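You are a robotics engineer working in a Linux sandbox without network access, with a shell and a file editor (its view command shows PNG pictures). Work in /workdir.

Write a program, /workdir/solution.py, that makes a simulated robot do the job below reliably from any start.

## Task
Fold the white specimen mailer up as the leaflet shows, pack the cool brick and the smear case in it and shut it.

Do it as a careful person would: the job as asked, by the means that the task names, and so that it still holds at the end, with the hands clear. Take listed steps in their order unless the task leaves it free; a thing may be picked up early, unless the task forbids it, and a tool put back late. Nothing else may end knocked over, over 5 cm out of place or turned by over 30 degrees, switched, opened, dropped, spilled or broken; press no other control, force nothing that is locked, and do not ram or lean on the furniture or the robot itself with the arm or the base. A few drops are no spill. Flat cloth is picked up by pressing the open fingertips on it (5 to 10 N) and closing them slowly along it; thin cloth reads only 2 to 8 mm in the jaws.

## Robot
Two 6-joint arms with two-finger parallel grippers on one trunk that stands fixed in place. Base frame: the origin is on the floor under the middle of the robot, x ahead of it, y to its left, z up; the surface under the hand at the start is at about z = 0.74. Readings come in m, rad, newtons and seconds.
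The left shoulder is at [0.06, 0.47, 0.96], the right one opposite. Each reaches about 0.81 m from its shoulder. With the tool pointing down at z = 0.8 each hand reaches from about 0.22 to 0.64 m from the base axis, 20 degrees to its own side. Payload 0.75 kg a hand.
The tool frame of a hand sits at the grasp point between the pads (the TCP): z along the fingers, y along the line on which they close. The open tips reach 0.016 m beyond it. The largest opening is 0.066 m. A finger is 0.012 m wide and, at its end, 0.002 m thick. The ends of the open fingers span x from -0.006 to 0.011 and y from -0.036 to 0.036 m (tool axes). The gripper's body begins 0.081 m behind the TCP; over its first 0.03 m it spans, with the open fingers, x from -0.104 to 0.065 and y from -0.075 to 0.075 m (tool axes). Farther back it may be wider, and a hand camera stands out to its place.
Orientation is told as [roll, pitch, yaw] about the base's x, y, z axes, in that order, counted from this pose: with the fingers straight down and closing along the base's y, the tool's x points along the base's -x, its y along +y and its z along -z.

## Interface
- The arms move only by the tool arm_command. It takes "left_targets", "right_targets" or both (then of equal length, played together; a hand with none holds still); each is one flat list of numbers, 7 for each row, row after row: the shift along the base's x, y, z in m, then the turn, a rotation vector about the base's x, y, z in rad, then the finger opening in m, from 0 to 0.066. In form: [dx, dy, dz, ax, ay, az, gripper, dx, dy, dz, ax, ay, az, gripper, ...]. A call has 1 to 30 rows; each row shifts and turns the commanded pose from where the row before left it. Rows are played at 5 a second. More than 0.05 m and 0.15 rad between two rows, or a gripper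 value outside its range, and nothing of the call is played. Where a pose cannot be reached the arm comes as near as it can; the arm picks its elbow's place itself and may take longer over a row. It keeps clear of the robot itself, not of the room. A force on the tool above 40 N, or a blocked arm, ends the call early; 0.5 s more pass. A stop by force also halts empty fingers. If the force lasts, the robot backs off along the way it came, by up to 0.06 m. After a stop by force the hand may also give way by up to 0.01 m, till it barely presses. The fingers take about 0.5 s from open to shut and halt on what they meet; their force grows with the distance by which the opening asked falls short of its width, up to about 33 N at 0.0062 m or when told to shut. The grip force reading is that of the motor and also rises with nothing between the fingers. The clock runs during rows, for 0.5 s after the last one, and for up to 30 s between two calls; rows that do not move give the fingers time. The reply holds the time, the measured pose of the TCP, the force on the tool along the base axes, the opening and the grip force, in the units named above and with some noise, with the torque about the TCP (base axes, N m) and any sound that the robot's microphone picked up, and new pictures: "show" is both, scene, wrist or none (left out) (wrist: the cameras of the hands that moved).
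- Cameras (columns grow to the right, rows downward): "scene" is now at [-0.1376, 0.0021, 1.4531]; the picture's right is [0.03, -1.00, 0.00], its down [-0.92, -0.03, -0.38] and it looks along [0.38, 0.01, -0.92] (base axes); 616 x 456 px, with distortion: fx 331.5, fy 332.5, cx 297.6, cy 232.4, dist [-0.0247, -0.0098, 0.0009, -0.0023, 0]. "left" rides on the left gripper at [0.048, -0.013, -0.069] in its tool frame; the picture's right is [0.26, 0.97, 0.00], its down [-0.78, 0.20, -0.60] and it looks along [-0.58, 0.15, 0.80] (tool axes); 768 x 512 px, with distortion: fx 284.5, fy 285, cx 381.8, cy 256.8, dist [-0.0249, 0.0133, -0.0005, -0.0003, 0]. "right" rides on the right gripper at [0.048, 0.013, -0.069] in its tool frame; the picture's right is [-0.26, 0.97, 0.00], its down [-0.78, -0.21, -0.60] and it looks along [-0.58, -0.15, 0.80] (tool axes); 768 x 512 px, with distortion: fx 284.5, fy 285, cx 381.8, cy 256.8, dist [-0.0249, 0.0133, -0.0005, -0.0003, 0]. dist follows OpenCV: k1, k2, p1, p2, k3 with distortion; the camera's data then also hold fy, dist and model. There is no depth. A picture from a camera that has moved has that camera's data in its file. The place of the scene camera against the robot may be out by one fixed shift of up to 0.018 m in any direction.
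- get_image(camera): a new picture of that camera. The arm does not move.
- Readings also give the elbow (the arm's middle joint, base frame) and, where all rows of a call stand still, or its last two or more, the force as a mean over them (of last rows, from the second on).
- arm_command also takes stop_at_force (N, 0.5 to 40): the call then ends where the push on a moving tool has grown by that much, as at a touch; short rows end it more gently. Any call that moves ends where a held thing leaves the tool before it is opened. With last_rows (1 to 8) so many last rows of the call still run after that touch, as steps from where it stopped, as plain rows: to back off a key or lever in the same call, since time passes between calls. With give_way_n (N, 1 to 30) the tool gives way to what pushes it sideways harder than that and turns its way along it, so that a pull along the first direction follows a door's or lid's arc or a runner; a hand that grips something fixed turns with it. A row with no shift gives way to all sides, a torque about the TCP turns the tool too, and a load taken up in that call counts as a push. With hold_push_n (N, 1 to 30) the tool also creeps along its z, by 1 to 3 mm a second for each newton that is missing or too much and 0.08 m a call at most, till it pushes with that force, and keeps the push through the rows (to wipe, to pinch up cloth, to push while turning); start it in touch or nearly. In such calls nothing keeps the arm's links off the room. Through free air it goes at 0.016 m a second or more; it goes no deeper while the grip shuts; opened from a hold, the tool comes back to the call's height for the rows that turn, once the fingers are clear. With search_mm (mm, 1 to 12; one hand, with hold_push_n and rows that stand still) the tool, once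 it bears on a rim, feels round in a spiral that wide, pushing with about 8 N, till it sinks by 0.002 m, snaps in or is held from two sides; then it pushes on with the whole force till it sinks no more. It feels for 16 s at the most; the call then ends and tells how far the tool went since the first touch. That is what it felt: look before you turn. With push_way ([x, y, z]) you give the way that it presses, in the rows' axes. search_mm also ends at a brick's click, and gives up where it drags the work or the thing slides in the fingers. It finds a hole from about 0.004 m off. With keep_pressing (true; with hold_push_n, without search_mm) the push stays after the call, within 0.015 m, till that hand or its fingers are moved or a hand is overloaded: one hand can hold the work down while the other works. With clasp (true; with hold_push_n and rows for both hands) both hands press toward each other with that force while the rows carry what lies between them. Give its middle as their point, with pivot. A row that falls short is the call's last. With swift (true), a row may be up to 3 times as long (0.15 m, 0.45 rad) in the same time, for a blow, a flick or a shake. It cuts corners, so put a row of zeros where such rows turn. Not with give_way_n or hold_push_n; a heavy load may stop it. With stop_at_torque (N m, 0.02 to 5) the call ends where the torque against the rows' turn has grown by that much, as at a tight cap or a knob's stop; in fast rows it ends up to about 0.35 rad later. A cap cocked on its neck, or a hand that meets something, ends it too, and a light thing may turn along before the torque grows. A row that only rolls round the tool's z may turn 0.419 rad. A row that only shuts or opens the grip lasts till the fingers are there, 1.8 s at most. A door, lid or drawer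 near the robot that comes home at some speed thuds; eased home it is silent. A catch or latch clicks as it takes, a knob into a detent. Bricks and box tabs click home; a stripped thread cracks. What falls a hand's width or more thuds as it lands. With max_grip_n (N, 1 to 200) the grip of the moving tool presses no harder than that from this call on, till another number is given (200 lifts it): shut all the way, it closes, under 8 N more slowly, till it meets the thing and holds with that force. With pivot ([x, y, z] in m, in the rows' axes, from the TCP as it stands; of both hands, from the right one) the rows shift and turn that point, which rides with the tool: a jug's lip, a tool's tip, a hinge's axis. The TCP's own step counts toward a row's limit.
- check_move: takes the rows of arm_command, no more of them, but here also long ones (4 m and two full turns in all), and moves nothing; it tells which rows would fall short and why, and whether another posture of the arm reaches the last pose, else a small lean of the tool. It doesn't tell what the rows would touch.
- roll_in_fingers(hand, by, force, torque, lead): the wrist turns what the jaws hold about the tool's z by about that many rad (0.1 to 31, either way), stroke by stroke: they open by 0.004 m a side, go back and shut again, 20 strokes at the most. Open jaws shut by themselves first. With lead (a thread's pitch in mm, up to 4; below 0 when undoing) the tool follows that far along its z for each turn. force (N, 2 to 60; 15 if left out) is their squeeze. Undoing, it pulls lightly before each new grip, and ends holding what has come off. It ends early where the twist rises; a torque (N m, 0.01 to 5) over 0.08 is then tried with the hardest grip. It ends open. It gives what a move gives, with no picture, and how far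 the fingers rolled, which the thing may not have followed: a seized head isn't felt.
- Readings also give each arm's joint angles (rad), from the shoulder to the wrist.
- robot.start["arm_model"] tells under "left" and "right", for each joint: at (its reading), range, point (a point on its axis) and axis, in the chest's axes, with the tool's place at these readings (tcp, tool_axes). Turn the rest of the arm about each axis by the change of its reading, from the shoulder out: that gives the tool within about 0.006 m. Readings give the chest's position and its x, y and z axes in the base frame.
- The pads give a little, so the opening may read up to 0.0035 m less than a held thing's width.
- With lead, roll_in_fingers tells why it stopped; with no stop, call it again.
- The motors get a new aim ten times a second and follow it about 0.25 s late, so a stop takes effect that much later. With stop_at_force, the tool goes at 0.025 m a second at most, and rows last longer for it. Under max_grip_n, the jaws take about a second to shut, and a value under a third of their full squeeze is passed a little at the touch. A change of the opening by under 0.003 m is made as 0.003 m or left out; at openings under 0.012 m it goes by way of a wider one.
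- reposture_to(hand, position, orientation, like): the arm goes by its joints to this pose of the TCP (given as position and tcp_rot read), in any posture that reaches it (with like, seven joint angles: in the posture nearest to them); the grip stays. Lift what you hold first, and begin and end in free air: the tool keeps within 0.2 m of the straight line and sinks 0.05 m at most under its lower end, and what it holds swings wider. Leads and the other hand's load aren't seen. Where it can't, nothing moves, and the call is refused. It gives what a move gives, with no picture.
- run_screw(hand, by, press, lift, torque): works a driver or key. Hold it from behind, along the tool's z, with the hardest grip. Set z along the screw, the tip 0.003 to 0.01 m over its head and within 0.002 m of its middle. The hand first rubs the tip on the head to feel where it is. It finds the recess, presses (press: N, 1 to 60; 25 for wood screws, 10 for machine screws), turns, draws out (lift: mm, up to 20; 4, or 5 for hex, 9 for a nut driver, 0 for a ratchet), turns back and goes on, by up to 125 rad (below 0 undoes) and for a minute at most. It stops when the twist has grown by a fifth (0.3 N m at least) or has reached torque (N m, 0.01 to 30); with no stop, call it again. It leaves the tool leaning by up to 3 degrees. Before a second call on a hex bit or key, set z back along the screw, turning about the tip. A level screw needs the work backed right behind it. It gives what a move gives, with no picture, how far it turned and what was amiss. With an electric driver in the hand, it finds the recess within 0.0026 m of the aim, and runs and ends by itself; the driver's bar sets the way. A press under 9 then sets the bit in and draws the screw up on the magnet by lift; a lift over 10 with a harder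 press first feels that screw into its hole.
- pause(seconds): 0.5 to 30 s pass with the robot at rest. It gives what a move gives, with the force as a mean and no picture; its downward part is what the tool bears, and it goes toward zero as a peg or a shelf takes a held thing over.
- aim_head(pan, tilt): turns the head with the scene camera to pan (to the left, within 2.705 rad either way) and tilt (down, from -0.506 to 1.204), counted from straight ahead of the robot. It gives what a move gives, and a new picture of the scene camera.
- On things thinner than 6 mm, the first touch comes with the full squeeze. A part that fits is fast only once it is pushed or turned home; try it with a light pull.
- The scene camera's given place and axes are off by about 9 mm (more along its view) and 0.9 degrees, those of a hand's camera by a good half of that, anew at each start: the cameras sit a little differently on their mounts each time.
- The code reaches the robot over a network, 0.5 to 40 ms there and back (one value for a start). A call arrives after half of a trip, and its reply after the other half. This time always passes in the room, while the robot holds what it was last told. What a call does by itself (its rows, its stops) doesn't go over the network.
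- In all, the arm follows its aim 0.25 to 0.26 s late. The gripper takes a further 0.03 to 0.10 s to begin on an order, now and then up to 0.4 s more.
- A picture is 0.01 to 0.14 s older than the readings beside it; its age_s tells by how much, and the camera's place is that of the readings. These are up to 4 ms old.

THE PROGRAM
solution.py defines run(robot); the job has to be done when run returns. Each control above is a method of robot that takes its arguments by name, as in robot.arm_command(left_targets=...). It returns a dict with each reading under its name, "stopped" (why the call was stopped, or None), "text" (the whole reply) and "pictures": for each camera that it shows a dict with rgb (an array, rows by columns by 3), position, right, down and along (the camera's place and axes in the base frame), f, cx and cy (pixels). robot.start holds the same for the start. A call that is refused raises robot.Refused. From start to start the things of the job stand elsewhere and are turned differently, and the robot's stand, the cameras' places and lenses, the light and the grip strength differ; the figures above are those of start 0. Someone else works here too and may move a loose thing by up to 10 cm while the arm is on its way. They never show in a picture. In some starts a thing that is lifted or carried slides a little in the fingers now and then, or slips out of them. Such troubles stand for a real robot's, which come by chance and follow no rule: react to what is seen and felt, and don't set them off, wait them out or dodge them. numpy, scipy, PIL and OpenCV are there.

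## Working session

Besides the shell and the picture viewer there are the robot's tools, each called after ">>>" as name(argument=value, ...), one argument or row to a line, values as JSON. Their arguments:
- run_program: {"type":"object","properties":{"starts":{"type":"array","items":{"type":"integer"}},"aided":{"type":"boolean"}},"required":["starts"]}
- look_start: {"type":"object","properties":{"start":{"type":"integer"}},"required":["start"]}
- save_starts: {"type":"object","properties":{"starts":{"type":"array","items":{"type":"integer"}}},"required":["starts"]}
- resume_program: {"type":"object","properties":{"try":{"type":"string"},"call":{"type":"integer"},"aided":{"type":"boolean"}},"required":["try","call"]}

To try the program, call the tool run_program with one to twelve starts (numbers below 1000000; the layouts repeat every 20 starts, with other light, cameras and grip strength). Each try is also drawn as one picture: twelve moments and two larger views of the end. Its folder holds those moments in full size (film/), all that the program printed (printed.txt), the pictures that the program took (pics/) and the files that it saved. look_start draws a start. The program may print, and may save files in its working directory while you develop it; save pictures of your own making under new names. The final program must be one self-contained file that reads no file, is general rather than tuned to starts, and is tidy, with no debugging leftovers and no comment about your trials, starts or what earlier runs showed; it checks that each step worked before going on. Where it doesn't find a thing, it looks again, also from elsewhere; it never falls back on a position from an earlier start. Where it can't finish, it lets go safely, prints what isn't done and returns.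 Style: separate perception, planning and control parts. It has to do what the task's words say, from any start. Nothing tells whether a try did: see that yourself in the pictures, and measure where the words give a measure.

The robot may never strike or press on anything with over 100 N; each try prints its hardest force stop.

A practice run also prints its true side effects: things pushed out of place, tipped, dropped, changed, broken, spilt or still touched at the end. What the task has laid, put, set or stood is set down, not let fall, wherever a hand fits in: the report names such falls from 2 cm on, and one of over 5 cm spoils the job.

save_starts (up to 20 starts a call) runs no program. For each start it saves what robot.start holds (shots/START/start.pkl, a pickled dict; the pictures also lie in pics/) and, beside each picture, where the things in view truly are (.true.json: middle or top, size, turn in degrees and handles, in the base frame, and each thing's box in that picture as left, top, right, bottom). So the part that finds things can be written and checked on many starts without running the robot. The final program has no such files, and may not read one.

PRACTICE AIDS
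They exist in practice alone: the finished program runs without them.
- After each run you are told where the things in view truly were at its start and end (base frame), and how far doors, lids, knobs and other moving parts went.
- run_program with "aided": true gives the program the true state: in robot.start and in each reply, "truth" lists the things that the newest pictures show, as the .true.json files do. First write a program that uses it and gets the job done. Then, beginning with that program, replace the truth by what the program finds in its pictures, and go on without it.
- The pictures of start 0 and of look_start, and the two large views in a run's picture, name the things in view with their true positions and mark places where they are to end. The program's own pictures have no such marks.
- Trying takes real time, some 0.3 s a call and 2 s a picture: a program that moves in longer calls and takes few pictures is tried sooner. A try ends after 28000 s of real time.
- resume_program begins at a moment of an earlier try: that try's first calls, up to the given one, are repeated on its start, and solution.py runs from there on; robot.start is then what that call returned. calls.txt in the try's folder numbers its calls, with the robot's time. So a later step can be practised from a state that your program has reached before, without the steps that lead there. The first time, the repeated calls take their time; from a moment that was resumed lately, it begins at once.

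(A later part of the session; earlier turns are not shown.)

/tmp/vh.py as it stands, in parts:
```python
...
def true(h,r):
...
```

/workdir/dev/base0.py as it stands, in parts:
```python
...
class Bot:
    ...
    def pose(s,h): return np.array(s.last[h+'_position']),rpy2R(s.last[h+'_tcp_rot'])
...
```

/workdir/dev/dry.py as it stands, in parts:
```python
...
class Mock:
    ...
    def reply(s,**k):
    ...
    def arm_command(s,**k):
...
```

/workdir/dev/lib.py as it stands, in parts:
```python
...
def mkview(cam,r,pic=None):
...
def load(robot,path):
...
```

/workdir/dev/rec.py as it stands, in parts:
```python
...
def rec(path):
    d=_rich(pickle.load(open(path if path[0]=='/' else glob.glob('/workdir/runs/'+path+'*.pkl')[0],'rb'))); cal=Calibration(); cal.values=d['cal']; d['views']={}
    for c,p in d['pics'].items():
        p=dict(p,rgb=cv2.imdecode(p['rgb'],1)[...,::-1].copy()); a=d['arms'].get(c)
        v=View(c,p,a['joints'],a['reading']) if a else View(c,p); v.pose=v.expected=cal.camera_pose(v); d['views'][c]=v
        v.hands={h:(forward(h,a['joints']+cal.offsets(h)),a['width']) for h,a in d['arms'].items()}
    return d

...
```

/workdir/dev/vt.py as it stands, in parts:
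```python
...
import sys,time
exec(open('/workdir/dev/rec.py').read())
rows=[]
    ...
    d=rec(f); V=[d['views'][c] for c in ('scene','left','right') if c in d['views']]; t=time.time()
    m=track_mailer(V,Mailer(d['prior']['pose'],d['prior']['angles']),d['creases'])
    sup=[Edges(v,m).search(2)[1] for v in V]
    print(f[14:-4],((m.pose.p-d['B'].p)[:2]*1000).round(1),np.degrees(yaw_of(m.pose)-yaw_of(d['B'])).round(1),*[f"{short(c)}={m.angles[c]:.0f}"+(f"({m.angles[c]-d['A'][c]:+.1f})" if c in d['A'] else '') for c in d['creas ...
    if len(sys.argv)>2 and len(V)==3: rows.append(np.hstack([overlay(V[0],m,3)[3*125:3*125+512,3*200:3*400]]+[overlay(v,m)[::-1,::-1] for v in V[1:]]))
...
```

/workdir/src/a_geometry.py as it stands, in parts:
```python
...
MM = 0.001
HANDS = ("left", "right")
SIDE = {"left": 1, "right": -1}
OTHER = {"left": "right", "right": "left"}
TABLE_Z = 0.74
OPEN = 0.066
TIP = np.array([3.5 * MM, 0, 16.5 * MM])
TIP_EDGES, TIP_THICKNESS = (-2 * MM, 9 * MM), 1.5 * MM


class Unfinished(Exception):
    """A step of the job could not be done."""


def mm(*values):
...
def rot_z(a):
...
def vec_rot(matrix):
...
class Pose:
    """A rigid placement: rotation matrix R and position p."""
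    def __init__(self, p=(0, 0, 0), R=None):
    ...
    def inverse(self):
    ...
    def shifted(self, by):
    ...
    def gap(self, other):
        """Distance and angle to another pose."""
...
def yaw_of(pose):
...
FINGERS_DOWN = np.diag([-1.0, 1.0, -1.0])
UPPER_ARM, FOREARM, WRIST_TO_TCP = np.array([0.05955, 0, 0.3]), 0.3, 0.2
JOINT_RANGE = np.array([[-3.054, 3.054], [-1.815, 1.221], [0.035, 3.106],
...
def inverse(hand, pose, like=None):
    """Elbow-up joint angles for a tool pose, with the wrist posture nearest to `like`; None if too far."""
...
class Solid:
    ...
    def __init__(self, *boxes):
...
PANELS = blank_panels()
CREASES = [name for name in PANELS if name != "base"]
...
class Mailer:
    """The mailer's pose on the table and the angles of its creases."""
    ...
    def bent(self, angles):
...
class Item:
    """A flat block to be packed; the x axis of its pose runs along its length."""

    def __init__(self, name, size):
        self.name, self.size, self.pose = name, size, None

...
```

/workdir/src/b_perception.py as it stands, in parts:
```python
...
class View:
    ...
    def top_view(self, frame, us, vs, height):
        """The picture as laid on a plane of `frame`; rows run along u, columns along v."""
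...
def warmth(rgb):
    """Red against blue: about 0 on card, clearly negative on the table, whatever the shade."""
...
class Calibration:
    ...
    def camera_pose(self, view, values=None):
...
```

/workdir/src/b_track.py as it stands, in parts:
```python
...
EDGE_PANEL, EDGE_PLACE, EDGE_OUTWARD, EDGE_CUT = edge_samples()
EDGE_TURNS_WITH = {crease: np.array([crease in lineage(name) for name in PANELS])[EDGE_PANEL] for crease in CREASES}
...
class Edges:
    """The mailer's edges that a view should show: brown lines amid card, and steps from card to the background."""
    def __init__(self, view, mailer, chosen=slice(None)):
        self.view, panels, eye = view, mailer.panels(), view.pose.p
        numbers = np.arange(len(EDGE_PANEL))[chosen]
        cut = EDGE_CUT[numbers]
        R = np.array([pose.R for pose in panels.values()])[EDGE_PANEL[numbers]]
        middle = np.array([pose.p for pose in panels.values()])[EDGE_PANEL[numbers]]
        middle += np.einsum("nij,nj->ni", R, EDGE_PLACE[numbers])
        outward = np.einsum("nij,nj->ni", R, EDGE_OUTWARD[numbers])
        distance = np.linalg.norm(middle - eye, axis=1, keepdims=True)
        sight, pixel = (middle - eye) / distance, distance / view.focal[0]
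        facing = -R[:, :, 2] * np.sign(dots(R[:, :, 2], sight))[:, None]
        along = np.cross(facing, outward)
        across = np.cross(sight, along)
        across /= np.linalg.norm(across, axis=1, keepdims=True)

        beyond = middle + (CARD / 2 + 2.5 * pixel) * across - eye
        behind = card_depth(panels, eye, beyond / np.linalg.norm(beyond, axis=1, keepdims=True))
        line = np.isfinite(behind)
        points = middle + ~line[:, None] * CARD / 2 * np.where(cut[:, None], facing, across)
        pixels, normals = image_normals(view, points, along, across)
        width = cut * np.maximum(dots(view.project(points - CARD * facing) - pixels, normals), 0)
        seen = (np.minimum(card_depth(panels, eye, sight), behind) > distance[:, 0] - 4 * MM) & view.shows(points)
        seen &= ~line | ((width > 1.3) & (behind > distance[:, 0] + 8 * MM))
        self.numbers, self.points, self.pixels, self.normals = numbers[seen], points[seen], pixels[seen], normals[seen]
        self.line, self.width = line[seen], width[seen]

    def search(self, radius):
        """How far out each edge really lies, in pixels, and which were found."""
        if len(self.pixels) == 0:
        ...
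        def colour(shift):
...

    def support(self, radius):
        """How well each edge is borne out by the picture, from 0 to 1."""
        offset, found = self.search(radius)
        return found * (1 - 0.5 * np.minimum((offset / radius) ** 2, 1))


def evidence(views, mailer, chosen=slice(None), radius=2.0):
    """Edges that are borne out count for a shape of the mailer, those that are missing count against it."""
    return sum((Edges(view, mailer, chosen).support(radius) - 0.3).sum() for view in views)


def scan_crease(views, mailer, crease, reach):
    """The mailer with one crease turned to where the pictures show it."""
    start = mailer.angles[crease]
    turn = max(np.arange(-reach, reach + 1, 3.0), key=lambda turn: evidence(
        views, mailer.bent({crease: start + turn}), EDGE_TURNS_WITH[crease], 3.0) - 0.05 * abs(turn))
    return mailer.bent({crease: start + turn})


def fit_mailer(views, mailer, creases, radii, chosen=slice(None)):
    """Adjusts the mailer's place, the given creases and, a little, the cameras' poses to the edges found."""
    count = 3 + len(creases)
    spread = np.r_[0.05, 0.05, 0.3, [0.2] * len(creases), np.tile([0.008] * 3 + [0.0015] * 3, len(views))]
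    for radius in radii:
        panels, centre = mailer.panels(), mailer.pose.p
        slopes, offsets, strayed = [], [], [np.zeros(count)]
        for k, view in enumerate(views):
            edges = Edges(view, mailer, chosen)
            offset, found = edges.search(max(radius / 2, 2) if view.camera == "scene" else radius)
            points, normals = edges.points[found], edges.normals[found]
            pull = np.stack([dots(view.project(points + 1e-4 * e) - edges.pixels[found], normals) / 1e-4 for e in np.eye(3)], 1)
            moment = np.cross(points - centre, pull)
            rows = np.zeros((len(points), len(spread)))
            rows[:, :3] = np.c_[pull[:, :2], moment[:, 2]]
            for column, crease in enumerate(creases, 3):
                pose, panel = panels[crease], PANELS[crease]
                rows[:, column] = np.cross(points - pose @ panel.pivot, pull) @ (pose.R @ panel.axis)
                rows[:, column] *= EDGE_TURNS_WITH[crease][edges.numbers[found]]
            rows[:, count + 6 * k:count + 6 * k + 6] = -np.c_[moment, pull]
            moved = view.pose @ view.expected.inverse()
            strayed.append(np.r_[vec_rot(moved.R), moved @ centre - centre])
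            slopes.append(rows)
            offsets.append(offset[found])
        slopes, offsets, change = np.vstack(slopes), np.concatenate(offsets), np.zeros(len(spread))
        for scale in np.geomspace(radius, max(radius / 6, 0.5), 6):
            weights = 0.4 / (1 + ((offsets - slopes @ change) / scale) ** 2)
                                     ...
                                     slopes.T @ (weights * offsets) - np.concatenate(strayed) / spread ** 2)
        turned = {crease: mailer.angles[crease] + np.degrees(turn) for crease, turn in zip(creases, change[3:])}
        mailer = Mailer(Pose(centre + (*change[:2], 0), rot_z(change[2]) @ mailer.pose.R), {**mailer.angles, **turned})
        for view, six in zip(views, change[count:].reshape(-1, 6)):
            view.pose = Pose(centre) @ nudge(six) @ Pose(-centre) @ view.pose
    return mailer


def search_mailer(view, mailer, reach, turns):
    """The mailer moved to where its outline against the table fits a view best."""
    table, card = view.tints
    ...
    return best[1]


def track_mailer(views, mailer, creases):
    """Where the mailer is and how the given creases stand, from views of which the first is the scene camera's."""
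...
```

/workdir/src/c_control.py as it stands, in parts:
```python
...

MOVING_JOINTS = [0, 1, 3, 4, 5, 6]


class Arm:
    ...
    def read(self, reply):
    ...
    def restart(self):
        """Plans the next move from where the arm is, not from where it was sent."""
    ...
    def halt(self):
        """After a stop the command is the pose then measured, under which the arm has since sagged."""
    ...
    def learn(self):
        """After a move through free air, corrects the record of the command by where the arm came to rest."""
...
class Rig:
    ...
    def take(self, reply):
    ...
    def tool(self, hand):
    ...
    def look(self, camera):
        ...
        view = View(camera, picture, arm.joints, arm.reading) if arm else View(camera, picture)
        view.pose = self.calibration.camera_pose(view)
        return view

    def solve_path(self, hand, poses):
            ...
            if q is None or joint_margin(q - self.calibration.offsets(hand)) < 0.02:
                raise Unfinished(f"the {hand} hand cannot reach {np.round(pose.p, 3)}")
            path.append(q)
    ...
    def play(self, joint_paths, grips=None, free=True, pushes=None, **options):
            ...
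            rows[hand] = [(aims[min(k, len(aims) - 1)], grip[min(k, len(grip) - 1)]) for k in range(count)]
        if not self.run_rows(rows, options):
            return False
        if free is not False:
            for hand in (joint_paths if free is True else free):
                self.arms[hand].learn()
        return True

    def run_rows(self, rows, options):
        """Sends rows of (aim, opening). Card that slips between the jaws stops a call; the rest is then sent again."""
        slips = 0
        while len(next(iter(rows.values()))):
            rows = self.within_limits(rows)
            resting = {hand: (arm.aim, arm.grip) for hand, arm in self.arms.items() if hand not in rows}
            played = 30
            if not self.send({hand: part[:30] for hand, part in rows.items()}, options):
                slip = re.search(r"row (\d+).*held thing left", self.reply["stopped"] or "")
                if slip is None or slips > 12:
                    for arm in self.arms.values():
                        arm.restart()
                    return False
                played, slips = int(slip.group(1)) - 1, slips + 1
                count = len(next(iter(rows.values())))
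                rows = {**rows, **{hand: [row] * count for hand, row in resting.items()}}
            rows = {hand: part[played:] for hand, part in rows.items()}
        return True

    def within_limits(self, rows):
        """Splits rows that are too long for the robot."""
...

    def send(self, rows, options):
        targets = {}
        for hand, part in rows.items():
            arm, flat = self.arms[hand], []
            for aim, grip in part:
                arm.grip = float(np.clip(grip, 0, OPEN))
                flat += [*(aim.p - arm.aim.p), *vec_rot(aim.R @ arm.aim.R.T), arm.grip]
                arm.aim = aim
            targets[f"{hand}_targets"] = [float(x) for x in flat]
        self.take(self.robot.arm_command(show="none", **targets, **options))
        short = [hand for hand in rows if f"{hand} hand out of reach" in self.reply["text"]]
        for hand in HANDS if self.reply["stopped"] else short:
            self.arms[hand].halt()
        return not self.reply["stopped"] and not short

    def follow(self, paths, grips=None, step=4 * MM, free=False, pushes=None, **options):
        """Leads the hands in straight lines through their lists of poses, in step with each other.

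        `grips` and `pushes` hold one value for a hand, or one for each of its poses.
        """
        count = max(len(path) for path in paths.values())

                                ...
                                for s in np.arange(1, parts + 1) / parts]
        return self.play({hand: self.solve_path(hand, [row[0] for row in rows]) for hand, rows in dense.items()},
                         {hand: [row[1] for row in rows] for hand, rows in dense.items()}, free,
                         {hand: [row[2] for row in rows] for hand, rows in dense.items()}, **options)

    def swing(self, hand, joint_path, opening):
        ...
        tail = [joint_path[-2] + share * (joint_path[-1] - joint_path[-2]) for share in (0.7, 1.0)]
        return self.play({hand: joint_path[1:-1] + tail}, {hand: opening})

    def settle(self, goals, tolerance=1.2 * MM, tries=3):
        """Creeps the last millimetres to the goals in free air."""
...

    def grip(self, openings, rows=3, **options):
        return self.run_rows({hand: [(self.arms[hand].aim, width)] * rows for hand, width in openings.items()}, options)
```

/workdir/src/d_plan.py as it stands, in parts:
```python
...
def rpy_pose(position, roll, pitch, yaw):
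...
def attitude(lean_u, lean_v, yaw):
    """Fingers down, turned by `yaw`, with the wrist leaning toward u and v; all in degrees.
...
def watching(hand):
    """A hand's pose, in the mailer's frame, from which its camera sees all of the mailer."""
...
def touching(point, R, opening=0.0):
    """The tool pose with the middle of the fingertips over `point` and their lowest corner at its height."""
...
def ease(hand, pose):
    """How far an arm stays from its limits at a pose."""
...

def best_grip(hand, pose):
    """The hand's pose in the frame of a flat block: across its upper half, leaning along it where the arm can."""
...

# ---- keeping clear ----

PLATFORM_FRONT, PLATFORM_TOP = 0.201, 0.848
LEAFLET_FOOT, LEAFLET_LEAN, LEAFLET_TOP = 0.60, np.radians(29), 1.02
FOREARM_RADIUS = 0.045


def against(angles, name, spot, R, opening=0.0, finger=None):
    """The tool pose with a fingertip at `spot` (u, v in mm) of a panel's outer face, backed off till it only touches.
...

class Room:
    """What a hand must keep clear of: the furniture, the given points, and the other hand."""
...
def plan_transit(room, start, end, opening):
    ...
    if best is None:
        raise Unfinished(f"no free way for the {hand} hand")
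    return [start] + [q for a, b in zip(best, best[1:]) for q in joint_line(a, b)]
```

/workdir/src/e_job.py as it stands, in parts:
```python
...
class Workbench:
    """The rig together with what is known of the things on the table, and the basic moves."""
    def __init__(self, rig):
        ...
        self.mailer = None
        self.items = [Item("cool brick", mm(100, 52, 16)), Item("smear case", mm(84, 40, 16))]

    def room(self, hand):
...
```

View /tmp/a.png

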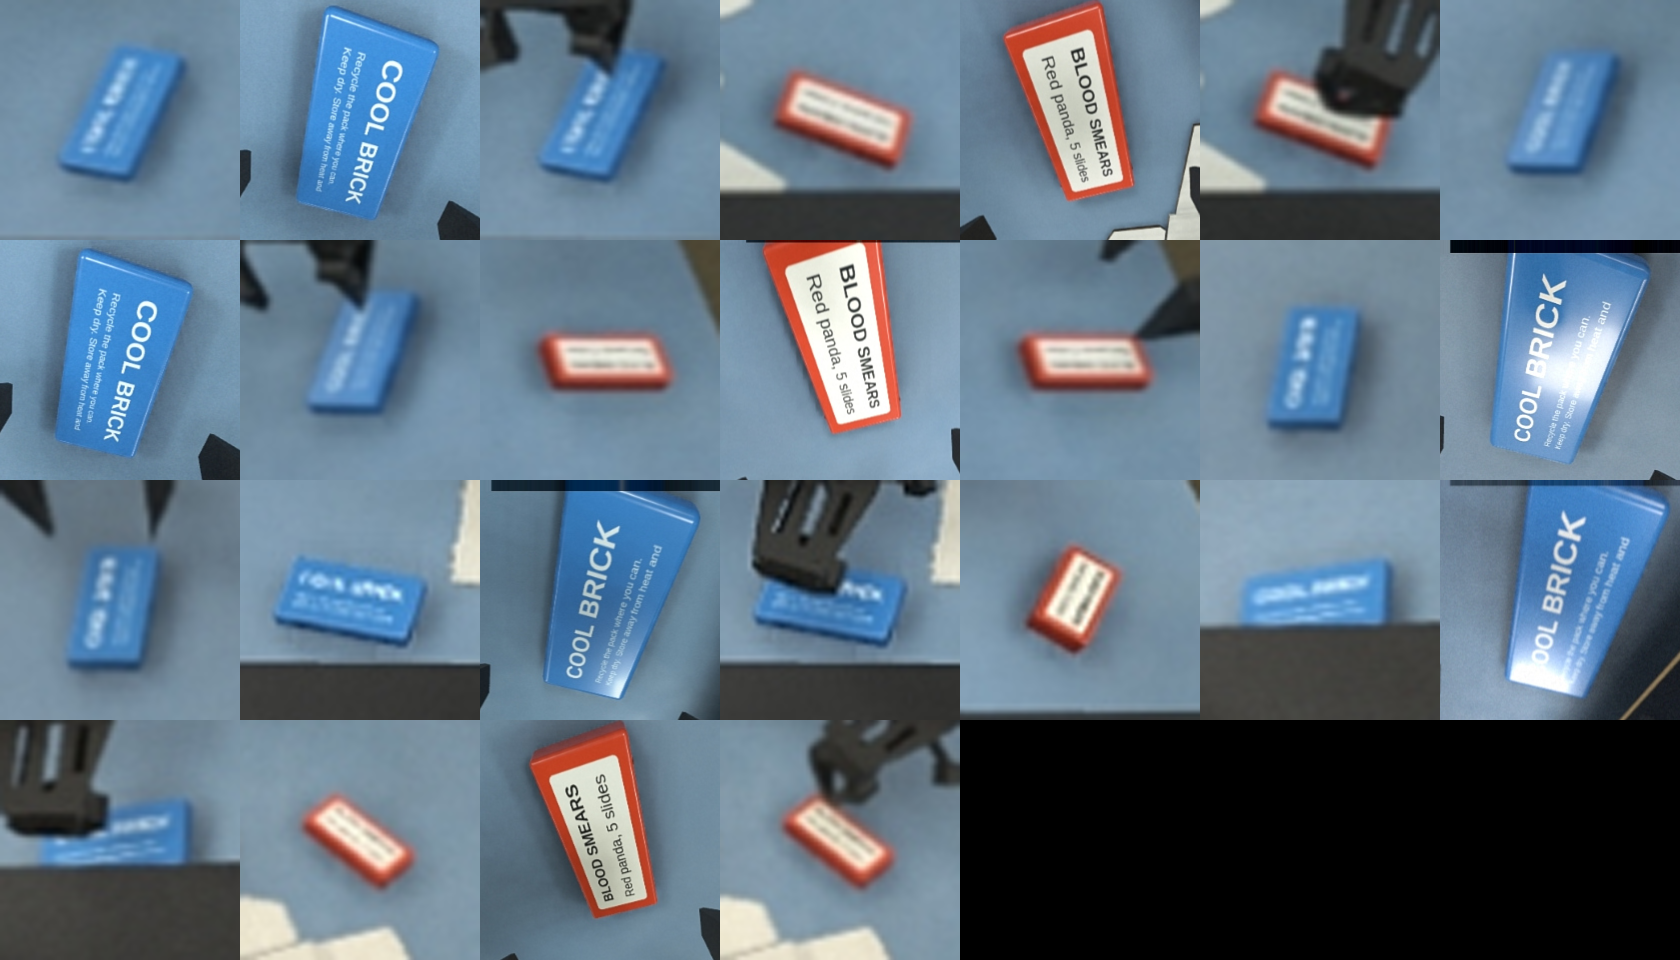

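```bash
cd /workdir && cp -r src snaps/src_070 && cat >> src/b_track.py <<'E'


# ---- the things to be packed ----

def paint(rgb, item):
    """Where a top view has the item's colour."""
    if item.colour == "red":
        return rgb[..., 0] > 1.5 * rgb[..., 1:].max(-1) + 10
    warm, lit = warmth(rgb), rgb[..., 2] >= 0.55 * np.percentile(rgb[..., 2], 95)
    return lit & (warm < min(np.percentile(warm[lit], 35), -0.2) - 0.3)


def locate_item(view, item, near, reach):
    """The pose of an item that lies flat within `reach` of a point at the level of its foot, or None."""
    cell, height = 1.5 * MM, item.size[2]
    us, vs = (np.arange(-r - 0.08, r + 0.08, cell) for r in np.broadcast_to(reach, 2))
    rgb = view.top_view(Pose(near), us, vs, height)
    painted = cv2.morphologyEx(np.uint8(paint(rgb, item)), cv2.MORPH_CLOSE, np.ones((9, 9), np.uint8))
    hulls = [cv2.convexHull(c) for c in cv2.findContours(painted, cv2.RETR_EXTERNAL, cv2.CHAIN_APPROX_SIMPLE)[0]]
    shares = np.array([cv2.contourArea(hull) for hull in hulls]) * cell ** 2 / np.prod(item.size[:2])
    if not ((shares > 0.2) & (shares < 2.2)).any():
        return None
    hull = hulls[np.argmin(np.abs(shares - 1.2))]
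    seen = -np.float32(rgb[..., 2] > 0.5 * np.percentile(rgb[..., 2], 95))
    cv2.fillPoly(seen, [hull], 1.0)
    column, row = hull[:, 0].mean(0).round().astype(int)
    centre, half, play = near + (us[row], vs[column], 0), 50, 24
    seen = np.pad(seen, half + play)[row:row + 2 * (half + play) + 1, column:column + 2 * (half + play) + 1]
    eye, best = view.pose.p - centre, (-np.inf, None)
    for yaw in np.radians(np.arange(-90, 90, 1.5)):
        corners = np.mgrid[-0.5:0.5:2j, -0.5:0.5:2j, 0:1:2j].reshape(3, -1).T * item.size @ rot_z(yaw).T
        corners = eye + (corners - eye) * (height - eye[2]) / (corners[:, 2:] - eye[2])
        shape = np.zeros((2 * half + 1, 2 * half + 1), np.float32)
        cv2.fillPoly(shape, [cv2.convexHull(np.int32(16 * (corners[:, 1::-1] / cell + half)))], 1.0, shift=4)
        scores = cv2.matchTemplate(seen, shape, cv2.TM_CCORR)
        if scores.max() > best[0]:
            shift = (np.argwhere(scores > scores.max() - 10).mean(0) - play) * cell
            best = (scores.max(), Pose(centre + (*shift, 0), rot_z(yaw)))
    return best[1]
E
python3 - <<'E'
import re
p='/workdir/src/a_geometry.py'; s=open(p).read()
s=s.replace('''    def __init__(self, name, size):
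        self.name, self.size, self.pose = name, size, None''','''    def __init__(self, name, colour, size):
        self.name, self.colour, self.size, self.pose = name, colour, size, None''')
open(p,'w').write(s)
p='/workdir/src/e_job.py'; s=open(p).read()
s=s.replace('[Item("cool brick", mm(100, 52, 16)), Item("smear case", mm(84, 40, 16))]','[Item("cool brick", "blue", mm(100, 52, 16)), Item("smear case", "red", mm(84, 40, 16))]')
open(p,'w').write(s)
E
cat > dev/it.py <<'E'
exec(open('/workdir/dev/rec.py').read())
import time,sys
items={i.name:i for i in Workbench(None).items}
def rep(tag,p,t,t0):
    print(tag,t['name'][:5],'None' if p is None else f"{((p.p[:2]-t['centre'][:2])*1000).round(0)} {(np.degrees(yaw_of(p))-t['yaw']+90)%180-90:.0f}",end=' | ')
for f in sorted(glob.glob('/workdir/runs/'+sys.argv[1]+'*/i_*.pkl')):
    d=rec(f); t=d['O'][d['item']]
    for c,v in d['views'].items():
        t0=time.time(); p=locate_item(v,items[d['item']],np.array([0.38,0,0.74]),(0.2,0.65)) if c=='scene' else locate_item(v,items[d['item']],d['guess'].p,0.1); rep(f[18:-4]+c[0],p,t,t0)
    print(round(time.time()-t0,2))
if len(sys.argv)>2:
  for k in range(20):
    r=pickle.load(open(f'/workdir/shots/{k}/start.pkl','rb')); v=mkview('scene',r); T=json.load(open(f'/workdir/shots/{k}/pics/000_scene.true.json')); T=T if isinstance(T,list) else list(T.values())[0]
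    for t in T:
        if t['name'] in items: rep(k,locate_item(v,items[t['name']],np.array([0.38,0,0.74]),(0.2,0.65)),t,0)
    print()
E
python3 dev/it.py 070 all
```

```text
start1/i_050s cool  [ 7. -2.] -2 | 0.18
start1/i_053l cool  [ 6. -1.] -2 | start1/i_053s cool  [ 7. -2.] -0 | 0.17
start1/i_063s smear [-5.  1.] 3 | 0.21
start1/i_066r smear [0. 0.] 0 | start1/i_066s smear [ 1. -1.] 3 | 0.21
start1/i_315s cool  [ 7. -5.] 1 | 0.21
start1/i_318l cool  [ 8. -1.] 1 | start1/i_318s cool  [10. -3.] 1 | 0.17
start1/i_336s smear [-3. -1.] 6 | 0.17
start1/i_339r smear [-4. -7.] 0 | start1/i_339s smear [-3. -2.] 0 | 0.16
start16/i_050s cool  [-7.  2.] 1 | 0.16
start16/i_053l cool  [-4.  2.] 1 | start16/i_053s cool  [-7.  2.] 1 | 0.16
start3/i_050s cool  [-2.  6.] 0 | 0.15
start3/i_053l cool  [-3.  3.] 0 | start3/i_053s cool  [-0.  6.] -1 | 0.15
start3/i_063s smear [-1.  8.] 1 | 0.16
start8/i_050s cool  [-5.  1.] 1 | 0.16
start8/i_053l cool  [-4. -2.] 1 | start8/i_053s cool  [-5.  1.] 1 | 0.15
start8/i_063s smear [-4.  3.] -5 | 0.17
start8/i_066r smear [-1.  2.] 1 | start8/i_066s smear [-3.  2.] -5 | 0.16Traceback (most recent call last):
  File "/workdir/dev/it.py", line 14, in <module>
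    for t in T:
             ^
TypeError: 'float' object is not iterable
```

```bash
cd /workdir && python3 dev/log.py runs/070_start3 73 103 | cut -c1-170; python3 - <<'E'
import pickle,numpy as np
for s in (1,3,8):
    L=pickle.load(open(f'/workdir/runs/070_start{s}/log.pkl','rb'))
    print(s,[(e['n'],h[0],int(np.linalg.norm(e[h]['F']))) for e in L for h in ('left','right') if np.linalg.norm(e[h]['F'])>26])
E
```

```text
73 l[27.6 128.5 29.3] e[-0.0 0.1 0.1] F[ 0  0 -3] R[187.4 -95.4 40.1] e[0.0 0.0 0.0] F[-4 -3  1] 
74 L[-9.0 9.0 30.0] e[0.0 0.0 0.0] F[ 4 -5 -3] r[187.3 -95.3 40.1] e[-0.0 0.1 0.0] F[-4 -3  1] 
75 L[-8.7 10.6 10.3] e[0.0 0.0 0.0] F[-3  3  2] r[187.3 -95.3 40.1] e[-0.0 0.1 0.0] F[-4 -2  1] 
76 L[-8.0 9.2 5.1] e[0.0 -0.8 0.1] F[ 1 -4 18] r[187.4 -95.4 40.1] e[0.0 0.0 0.0] F[-4 -3  1] 
77 l[-8.0 9.2 5.1] e[0.0 -0.8 0.1] F[ 2 -3 18] R[190.3 -93.9 16.5] e[0.0 0.0 0.0] F[-2 -2  1] 
78 l[-8.0 9.2 5.1] e[0.0 -0.8 0.1] F[ 2 -5 18] R[189.5 -95.1 11.0] e[1.3 0.4 0.9] F[1 2 5] 
79 L[-9.1 10.5 4.9] e[-1.1 0.5 -0.1] F[-3  0 25] R[180.2 -95.0 11.2] e[-2.3 -1.5 1.1] F[14 -3 -2] 
80 l[-10.6 11.6 4.8] e[-2.6 1.6 -0.2] F[-4  2 25] R[157.8 -95.5 81.4] e[-5.5 -2.0 -2.8] F[11 -5  1] 
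81 L[-9.4 11.1 6.4] e[0.0 0.0 0.0] F[-1  0  0] R[158.9 -92.7 84.2] e[0.0 0.0 0.0] F[2 2 1] STOP
85 l[-5.8 9.1 6.5] e[0.0 -0.0 0.0] F[0 2 1] R[175.6 -135.4 52.4] e[0.0 0.0 0.0] F[0 0 1] 
86 l[-5.8 9.1 6.5] e[0.0 -0.0 0.0] F[1 1 0] R[177.9 -128.9 36.1] e[0.0 0.0 0.0] F[-3 -2  3] 
87 l[-5.8 9.1 6.5] e[0.0 -0.0 0.0] F[0 1 0] R[178.6 -125.4 30.7] e[0.0 0.0 0.0] F[-3 -2  2] 
88 l[-5.8 9.1 6.5] e[0.0 -0.0 0.0] F[ 0  1 -1] R[178.7 -106.0 30.4] e[0.7 -0.5 -0.1] F[-3 -2  2] 
89 l[-4.9 10.0 6.2] e[0.9 0.9 -0.2] F[0 2 0] R[143.4 -105.6 82.2] e[-0.8 0.5 -0.6] F[-2 -1  3] 
90 l[-4.9 10.0 6.2] e[0.9 0.9 -0.2] F[0 1 0] R[143.1 -105.4 82.1] e[-1.2 0.6 -0.8] F[-2 -1  2] 
91 l[-4.9 10.0 6.2] e[0.9 0.9 -0.2] F[-1  1  1] R[78.2 -105.4 122.6] e[0.5 1.2 1.3] F[ 2  1 -4] 
93 l[-4.9 10.0 6.2] e[0.9 0.9 -0.2] F[0 1 0] R[137.3 -105.7 91.8] e[-0.2 0.9 0.1] F[-2  0  2] 
94 L[-4.1 10.5 30.9] e[0.0 0.0 0.0] F[ 2 -4 -3] r[137.5 -105.6 91.9] e[0.0 1.0 0.1] F[-2 -1  2] 
95 L[-58.5 176.1 162.8] e[0.0 0.0 0.0] F[ 3 -3 -1] r[137.5 -105.6 91.9] e[0.0 1.0 0.1] F[-2 -1  2] 
96 l[-58.6 176.2 163.0] e[-0.1 0.2 0.2] F[ 4 -4 -1] R[266.0 -53.1 91.6] e[-0.0 1.5 1.3] F[-6 -1  3] 
100 L[-56.7 11.5 50.5] e[0.0 0.0 0.0] F[-1  3  2] r[264.8 -77.9 91.6] e[0.0 0.0 0.0] F[-5 -1  3] STOP
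1 [(101, 'l', 26), (113, 'l', 27), (145, 'r', 26), (200, 'l', 26)]
3 []
8 [(164, 'r', 26), (165, 'r', 26), (166, 'r', 26), (167, 'r', 27), (169, 'r', 27), (170, 'r', 28), (171, 'r', 27), (172, 'r', 27), (173, 'r', 27), (175, 'r', 28)]
```

```bash
cd /workdir && grep -a "<81\|<100" runs/070_start3/printed.txt; sed -n '80,83p' runs/070_start3/calls.txt | cut -c1-1500; python3 -c "
import json;T=json.load(open('/workdir/shots/0/pics/000_scene.true.json'));print(list(T.keys()))"; sed -i "s/list(T.values())\[0\]/[x for x in T.values() if isinstance(x,list)][0]/" dev/it.py; python3 dev/it.py 999 all
```

```text
  <81 arm_command> stops so far: 1, the hardest at 40 N stopped in row 3 (left hand): the force on the tool passed its limit at 40 N (the readings are from after the stop)
  <100 arm_command> left hand out of reach, approached as far as the arm can: row 9 (row 9: the arm would meet the robot's body; short by 0.014 m and 0.035 rad) stops so far: 1, the hardest at 40 N
80 133.9 s arm_command
81 135.1 s arm_command
82 135.1 s get_image
83 135.2 s get_image
['time_s', 'things']
0 cool  [-8. 11.] 3 | 0 smear [-6. 24.] 2 | 
1 cool  [  9. -21.] -2 | 1 smear [  7. -12.] 3 | 
2 cool  [ 13. -20.] 2 | 2 smear [  9. -28.] -1 | 
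3 cool  [  9. -15.] -2 | 3 smear [0. 9.] -4 | 
4 cool  [-5. -1.] -6 | 4 smear [ 4. 16.] 2 | 
5 cool  [ 4. 12.] -2 | 5 smear [ 6. 11.] 3 | 
6 cool  [ 9. -3.] 3 | 6 smear [10.  1.] 2 | 
7 cool  [5. 5.] -0 | 7 smear [-6.  2.] -0 | 
8 cool  [-25. -17.] 4 | 8 smear [-15.   4.] 2 | 
9 cool  [12.  3.] 2 | 9 smear [4. 7.] 4 | 
10 cool  [14. 12.] 2 | 10 smear None | 
11 cool  [7. 9.] 0 | 11 smear [ 8. 10.] -6 | 
12 cool  [-18. -24.] 1 | 12 smear [-20. -24.] -7 | 
13 cool  [-12. -30.] 0 | 13 smear [-10. -15.] 2 | 
14 cool  [ -9. -11.] 0 | 14 smear [7. 5.] 2 | 
15 cool  [8. 8.] 2 | 15 smear [4. 1.] -1 | 
16 cool  [-19.  -3.] 1 | 16 smear [-28.  26.] 28 | 
17 cool  [6. 1.] 0 | 17 smear [7. 7.] -1 | 
18 cool  [-15.   5.] 2 | 18 smear [-19.   6.] 2 | 
19 cool  [ -4. -16.] 2 | 19 smear [ -0. -20.] 2 | 
```

```bash
cd /workdir && cat > dev/ed.py <<'E'
def sub(path,old,new):
    p='/workdir/src/'+path if path[0]!='/' else path; s=open(p).read(); assert s.count(old)==1,(path,s.count(old),old[:70]); open(p,'w').write(s.replace(old,new))
def between(path,start,end,new):
    """replace from `start` up to (not including) `end`; end None = end of file"""
    p='/workdir/src/'+path if path[0]!='/' else path; s=open(p).read(); assert s.count(start)==1,(path,s.count(start),start); a=s.index(start); b=len(s) if end is None else s.index(end,a+1); open(p,'w').write(s[:a]+new+s[b:])
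E
python3 - <<'E'
exec(open('/workdir/dev/ed.py').read())
sub('a_geometry.py','''class Unfinished(Exception):
    """A step of the job could not be done."""
''','''class Setback(Exception):
    """An attempt went wrong in a way that another attempt may mend."""


class Unfinished(Exception):
    """A step of the job could not be done."""
''')
sub('a_geometry.py','''        self.name, self.colour, self.size, self.pose = name, colour, size, None
''','''        self.name, self.colour, self.size = name, colour, size
        self.pose = None       # where it lies, if that is known
        self.hand = None       # the hand that carries it
        self.grip = None       # that hand's pose in the item's frame
''')
# control
f='c_control.py'
sub(f,'''        view.pose = self.calibration.camera_pose(view)
''','''        view.pose = view.expected = self.calibration.camera_pose(view)
        view.hands = {hand: (self.tool(hand), self.arms[hand].width) for hand in HANDS}
''')
sub(f,'raise Unfinished(f"the {hand} hand cannot reach','raise Setback(f"the {hand} hand cannot reach')
between(f,'        if not self.run_rows(rows, options):','    def within_limits','''        self.run_rows(rows, options)
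        if free:
            for hand in joint_paths:
                self.arms[hand].learn()

    def run_rows(self, rows, options):
        """Sends rows of (aim, opening). What slips between the jaws stops a call; the rest is then sent again."""
        slips = 0
        while len(next(iter(rows.values()))):
            rows = self.within_limits(rows)
            resting = {hand: (arm.aim, arm.grip) for hand, arm in self.arms.items() if hand not in rows}
            played = MOST_ROWS
            trouble = self.send({hand: part[:played] for hand, part in rows.items()}, options)
            if trouble:
                slip = re.search(r"row (\\d+).*held thing left", trouble)
                if slip is None or slips > 12:
                    for arm in self.arms.values():
                        arm.restart()
                    raise Setback(trouble)
                played, slips = int(slip.group(1)) - 1, slips + 1
                count = len(next(iter(rows.values())))
                rows = {**rows, **{hand: [row] * count for hand, row in resting.items()}}
            rows = {hand: part[played:] for hand, part in rows.items()}

''')
between(f,'    def send(self','    def follow','''    def send(self, rows, options):
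        """Sends one call's rows, and gives the reason if they were not played as asked."""
        targets, last = {}, {}
        for hand, part in rows.items():
            flat, before = [], self.arms[hand].aim
            for aim, grip in part:
                flat += [*(aim.p - before.p), *vec_rot(aim.R @ before.R.T), np.clip(grip, 0, OPEN)]
                before = aim
            targets[f"{hand}_targets"], last[hand] = [float(x) for x in flat], (before, float(flat[-1]))
        try:
            self.take(self.robot.arm_command(show="none", **targets, **options))
        except self.robot.Refused as refusal:
            return f"a move was refused: {refusal}"
        for hand in rows:
            self.arms[hand].aim, self.arms[hand].grip = last[hand]
        short = [hand for hand in rows if f"{hand} hand out of reach" in self.reply["text"]]
        for hand in HANDS if self.reply["stopped"] else short:
            self.arms[hand].halt()
        return self.reply["stopped"] or (f"the {short[0]} hand fell short" if short else None)

''')
sub(f,'MOVING_JOINTS = [0, 1, 3, 4, 5, 6]\n','MOVING_JOINTS = [0, 1, 3, 4, 5, 6]\nMOST_ROWS = 30\n')
sub(f,'''        return self.play({hand: self.solve_path(hand, [row[0] for row in rows]) for hand, rows in dense.items()},
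                         {hand: [row[1] for row in rows] for hand, rows in dense.items()}, free,
                         {hand: [row[2] for row in rows] for hand, rows in dense.items()}, **options)''','''        self.play({hand: self.solve_path(hand, [row[0] for row in rows]) for hand, rows in dense.items()},
                  {hand: [row[1] for row in rows] for hand, rows in dense.items()}, free,
                  {hand: [row[2] for row in rows] for hand, rows in dense.items()}, **options)''')
sub(f,'        return self.play({hand: joint_path[1:-1]','        self.play({hand: joint_path[1:-1]')
between(f,'    def settle(self','    def grip','')
sub(f,'        return self.run_rows({hand: [(self','        self.run_rows({hand: [(self')
# planning
f='d_plan.py'
sub(f,'raise Unfinished(f"no free way','raise Setback(f"no free way')
between(f,'def best_grip','# ---- keeping clear','''def block_grip(hand, lean, turn, tilt=0):
    """The hand's pose in the frame of a flat block: across its upper half, leaning along it and tilted across it."""
    s = SIDE[hand]
    return Pose(R=rot_z(turn)) @ touching(mm(0, 0, 5 - abs(tilt) / 3), attitude(tilt, lean * s, -90 * s), OPEN)


def choose_grip(room, pose):
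    """Lean, turn and tilt of the grip on a block at `pose` that is easiest for the arm and keeps the hand clear."""
    hand = room.hand

    def comfort(choice):
        grasp = pose @ block_grip(hand, *choice)
        reach = min(0.25, *(ease(hand, grasp.shifted((0, 0, z))) for z in (0, 0.08)))
        if reach < 0:
            return reach - 10
        return reach + 30 * min(room.gap(inverse(hand, grasp), OPEN) - 1.5 * MM, 0) - 0.02 * abs(choice[2])

    return max(((lean, turn, tilt) for tilt in (0, 4, -4, 8, -8) for lean in (16, 24, 8, 3)
                for turn in (-np.pi / 2, np.pi / 2)), key=comfort)


def lookout_poses(hand):
    """Hand poses from which the camera sees, between them, all of the hand's half of the table."""
    s = SIDE[hand]
    return [rpy_pose((x, s * y, 0.98), 0, 0, s * yaw)
            for x, y, yaw in ((0.30, 0.40, 0), (0.33, 0.30, -1.5), (0.36, 0.12, -1.6), (0.40, 0.30, -2.8))]


''')
# tracker
f='b_track.py'
sub(f,'''        self.line, self.width = line[seen], width[seen]
''','''        self.line, self.width = line[seen], width[seen]
        fall = np.maximum(-sight[seen, 2], 1e-3)
        self.plain = self.line | (eye[0] + sight[seen, 0] * (eye[2] - TABLE_Z) / fall < LEAFLET_FOOT)
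''')
between(f,'    def support(self','def fit_mailer','''    def support(self, radius):
        """Edges that are found count for the mailer's shape; those that should be plain but are missing count against it."""
        offset, found = self.search(radius)
        return np.where(found, 0.7 - 0.5 * np.minimum((offset / radius) ** 2, 1), -0.3 * self.plain).sum()

    def share_found(self):
        return (self.search(2.0)[1] & self.plain).sum() / max(self.plain.sum(), 40)


CREASE_RANGES = {"front": (-3, 120), "back": (-3, 120), "lid": (-48, 96), "tuck": (-15, 111), "ear": (-42, 132),
                 "wing": (-24, 126), "outer": (0, 96), "inner": (0, 100)}
TOP_SHARE = 0.82    # the wall's narrow top is not seen by itself: it is taken to bend this much for each degree of the inner wall


def turned(mailer, crease, angle):
    top = {crease.replace("inner", "top"): TOP_SHARE * angle} if crease.endswith("inner") else {}
    return mailer.bent({crease: angle, **top})


def scan_crease(views, mailer, crease, reach):
    """The mailer with one crease turned to where the pictures show it."""
    kind, start = crease.split()[-1], mailer.angles[crease]
    angles = np.arange(CREASE_RANGES[kind][0], CREASE_RANGES[kind][1] + 1, 1.5 if kind == "inner" else 3.0)
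    chosen = EDGE_PANEL == list(PANELS).index(crease) if kind == "outer" else EDGE_TURNS_WITH[crease]

    def evidence(shape):
        return sum(Edges(view, shape, chosen).support(3.0) for view in views) - 0.04 * abs(shape.angles[crease] - start)

    return max((turned(mailer, crease, angle) for angle in [start, *angles[np.abs(angles - start) <= reach]]), key=evidence)


''')
sub(f,'''                rows[:, column] *= EDGE_TURNS_WITH[crease][edges.numbers[found]]
''','''                rows[:, column] *= EDGE_TURNS_WITH[crease][edges.numbers[found]] * (1 + TOP_SHARE * crease.endswith("inner"))
''')
sub(f,'''        turned = {crease: mailer.angles[crease] + np.degrees(turn) for crease, turn in zip(creases, change[3:])}
        mailer = Mailer(Pose(centre + (*change[:2], 0), rot_z(change[2]) @ mailer.pose.R), {**mailer.angles, **turned})
''','''        mailer = Mailer(Pose(centre + (*change[:2], 0), rot_z(change[2]) @ mailer.pose.R), mailer.angles)
        for crease, turn in zip(creases, change[3:]):
            mailer = turned(mailer, crease, mailer.angles[crease] + np.degrees(turn))
''')
s=open('/workdir/src/'+f).read(); a=s.index('def search_mailer'); b=s.index('def track_mailer')
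open('/workdir/src/'+f,'w').write(s[:a]+s[a:b].replace('turned','tried')+s[b:])
between(f,'def track_mailer',None,'''def place_mailer(scene, mailer):
    """The mailer moved to where the scene camera shows it, or None if it does not."""
    for reach, widest in ((0.03, 12), (0.12, 36), (0.24, 88)):
        found = search_mailer(scene, mailer, reach, np.radians(np.arange(-widest, widest + 1, 4)))
        scene.pose = scene.expected
        found = fit_mailer([scene], found, [], (8, 4, 4))
        if Edges(scene, found).share_found() > (0.6 if reach < 0.1 else 0.35):
            return found
    return None


def track_mailer(views, mailer, creases):
    """Where the mailer is and how the given creases stand, once its place is roughly known."""
    creases = sorted(creases, key=CREASES.index)
    steady = ~np.any([EDGE_TURNS_WITH[crease] for crease in creases] + [np.zeros(len(EDGE_PANEL), bool)], 0)
    mailer = fit_mailer(views, mailer, [], (12, 8, 5), steady)
    for reach in (180, 20):
        for crease in creases:
            mailer = scan_crease(views, mailer, crease, reach)
        mailer = fit_mailer(views, mailer, creases, (8, 6, 4, 3, 2))
    return mailer
''')
sub('d_plan.py','''PLATFORM_FRONT, PLATFORM_TOP = 0.201, 0.848
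LEAFLET_FOOT, LEAFLET_LEAN, LEAFLET_TOP = 0.60, np.radians(29), 1.02
FOREARM_RADIUS = 0.045


''','')
sub('d_plan.py','# ---- keeping clear ----\n\n','# ---- touching the card ----\n\n')
sub('d_plan.py','class Room:','# ---- keeping clear ----\n\nclass Room:')
sub('a_geometry.py','TABLE_Z = 0.74\n','''TABLE_Z = 0.74
PLATFORM_FRONT, PLATFORM_TOP = 0.201, 0.848                            # the robot's own deck, with a margin
LEAFLET_FOOT, LEAFLET_LEAN, LEAFLET_TOP = 0.60, np.radians(29), 1.02   # the hands stay on this side of the leaflet
''')
sub('a_geometry.py','UPPER_ARM, FOREARM, WRIST_TO_TCP = np.array([0.05955, 0, 0.3]), 0.3, 0.2','UPPER_ARM, FOREARM, FOREARM_RADIUS, WRIST_TO_TCP = np.array([0.05955, 0, 0.3]), 0.3, 0.045, 0.2')
sub('/workdir/dev/vt.py',"    m=track_mailer(V,Mailer(d['prior']['pose'],d['prior']['angles']),d['creases'])","    d['creases']=[c for c in d['creases'] if not c.endswith('top')]; m0=Mailer(d['prior']['pose'],d['prior']['angles']); V=[v for v in V if v.camera=='scene' or v.hands[v.camera][0].gap(m0.pose@watching(v.camera))[0]<0.08]\n    m=place_mailer(V[0],m0); sh=Edges(V[0],m).share_found(); m=track_mailer(V,m,d['creases'])")
sub('/workdir/dev/vt.py',"*[f'{s.sum()}/{len(s)}' for s in sup]","round(sh,2),*[round(Edges(v,m).share_found(),2) for v in V]")
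E
python3 dev/vt.py '070_start[18]/m_' 2>&1 | cut -c1-200
```

```text
070_start1/m_049 [ 3.  -1.9] -0.7 | 0.75 0.75 | 0.1 0.2s
070_start1/m_085 [ 3.  -1.9] -0.5 | 0.63 0.63 | 0.2 0.2s
070_start1/m_094 [ 2.8 -1.8] -0.4 | 0.61 0.61 | 0.2 0.2s
070_start1/m_106 [ 3. -2.] -0.2 back=-0(-0.2) lid=5(+0.4) | 0.65 0.65 | 0.2 0.7s
070_start1/m_121 [ 2.9 -3.1] -0.6 back=44(-0.3) lid=5(+0.2) | 0.99 0.99 1.0 | 0.4 0.3 1.4s
070_start1/m_135 [ 2.5 -3. ] -0.6 front=31 back=43(-1.3) lid=6(+1.5) | 0.97 0.96 0.99 | 0.3 0.2 2.0s
070_start1/m_155 [ 2.  -2.8] -0.6 front=32(+0.2) back=83(-2.7) lid=-19 | 0.93 0.95 0.98 | 0.5 1.0 2.2s
070_start1/m_170 [ 2.9 -2.7] -0.9 front=88 back=85 lid=-25 LBE=-21(-0.0) LFE=-13(+0.3) RBE=-21(+0.2) RFE=-13(+0.2) | 0.89 0.93 0.94 0.94 | 0.2 0.9 0.6 5.9s
070_start1/m_191 [ 2.7 -3.4] -0.7 front=84 back=78 lid=-25 LBE=88(-1.5) LFE=-1(-90.1) RBE=-21(+0.4) RFE=-12(+0.6) | 0.94 0.96 0.88 0.9 | 0.3 0.6 0.7 5.8s
070_start1/m_212 [ 2.4 -3.3] -0.7 front=83 back=78 lid=-25 LBE=88(-1.9) LFE=-1(-89.7) RBE=91(-1.4) RFE=-1(-88.1) | 0.99 0.98 0.88 0.87 | 0.3 0.4 0.3 6.6s
070_start1/m_231 [ 2.6 -3.2] -0.8 front=89 back=86 lid=-20 LBE=88(-1.7) LFE=-1(-90.4) RBE=91(-1.1) RFE=-2(-88.8) | 0.98 0.98 0.87 0.87 | 0.2 0.2 0.4 8.5s
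070_start1/m_267 [ 3.2 -3.2] -0.5 front=88 back=88 lid=-23 RO=88(-1.7) RI=92(-6.7) | 0.98 0.98 0.97 0.8 | 0.5 0.8 0.7 6.6s
070_start1/m_312 [ 3.2 -3.5] -0.6 front=91 back=88 lid=-24(-0.2) LO=-1(-0.7) LI=1(+0.5) | 0.72 0.95 0.94 0.79 | 0.6 0.9 0.8 4.5s
070_start1/m_333 [ 3.  -3.3] -0.4 lid=-25 | 0.97 0.96 0.92 0.84 | 0.8 1.1 0.6 1.5s
070_start1/m_354 [ 2.9 -3.2] -0.5 lid=-26 | 0.97 0.94 0.92 0.86 | 0.6 0.6 0.7 1.5s
070_start1/m_392 [ 3.  -3.2] -0.3 lid=-26 tuck=64(+0.7) RW=89(-0.9) | 0.96 0.96 0.92 0.8 | 1.0 0.7 0.5 3.0s
070_start1/m_419 [ 3.3 -3. ] -0.5 lid=-25 tuck=63(+0.0) LW=90(-1.4) RW=89(-0.9) | 0.97 0.97 0.91 0.8 | 0.9 0.5 0.6 3.4s
070_start1/m_439 [ 2.8 -3.7] -0.5 lid=46(-45.2) tuck=14(-74.1) | 0.97 0.98 0.78 0.8 | 2.2 2.9 2.5 2.0s
070_start8/m_049 [-2.1  1.9] 0.1 | 0.66 0.66 | 0.1 0.2s
070_start8/m_084 [-2.3  1.7] 0.2 | 0.62 0.61 | 0.1 0.2s
070_start8/m_096 [-2.1  2.1] 0.3 back=0(+0.4) lid=1(-0.4) | 0.66 0.66 | 0.2 0.7s
070_start8/m_111 [-2.6  2.1] 0.3 back=44(-0.6) lid=10(+5.0) | 0.98 0.98 0.99 | 0.3 0.7 1.3s
070_start8/m_125 [-0.7  3.4] -0.6 front=29 back=41(-4.4) lid=11(+6.9) | 0.95 0.94 0.8 | 2.1 2.3 1.9s
070_start8/m_143 [-2.9  2.8] -0.1 front=34(+1.1) back=81(-0.8) lid=-28 | 0.88 0.9 0.86 | 1.3 1.5 1.9s
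070_start8/m_160 [-2.2  2.7] 0.2 front=88 back=80 lid=-22 LBE=-11(-0.6) LFE=-13(+0.2) RBE=-10(+0.3) RFE=-13(+0.0) | 0.9 0.94 0.9 0.92 | 0.3 0.8 1.0 6.2s
070_start8/m_181 [-2.6  2.4] 0.5 front=81 back=71 lid=-25 LBE=89(-1.2) LFE=-1(-87.7) RBE=-10(+0.2) RFE=-13(+0.3) | 0.97 0.98 0.86 0.83 | 0.4 0.9 0.7 5.5s
```

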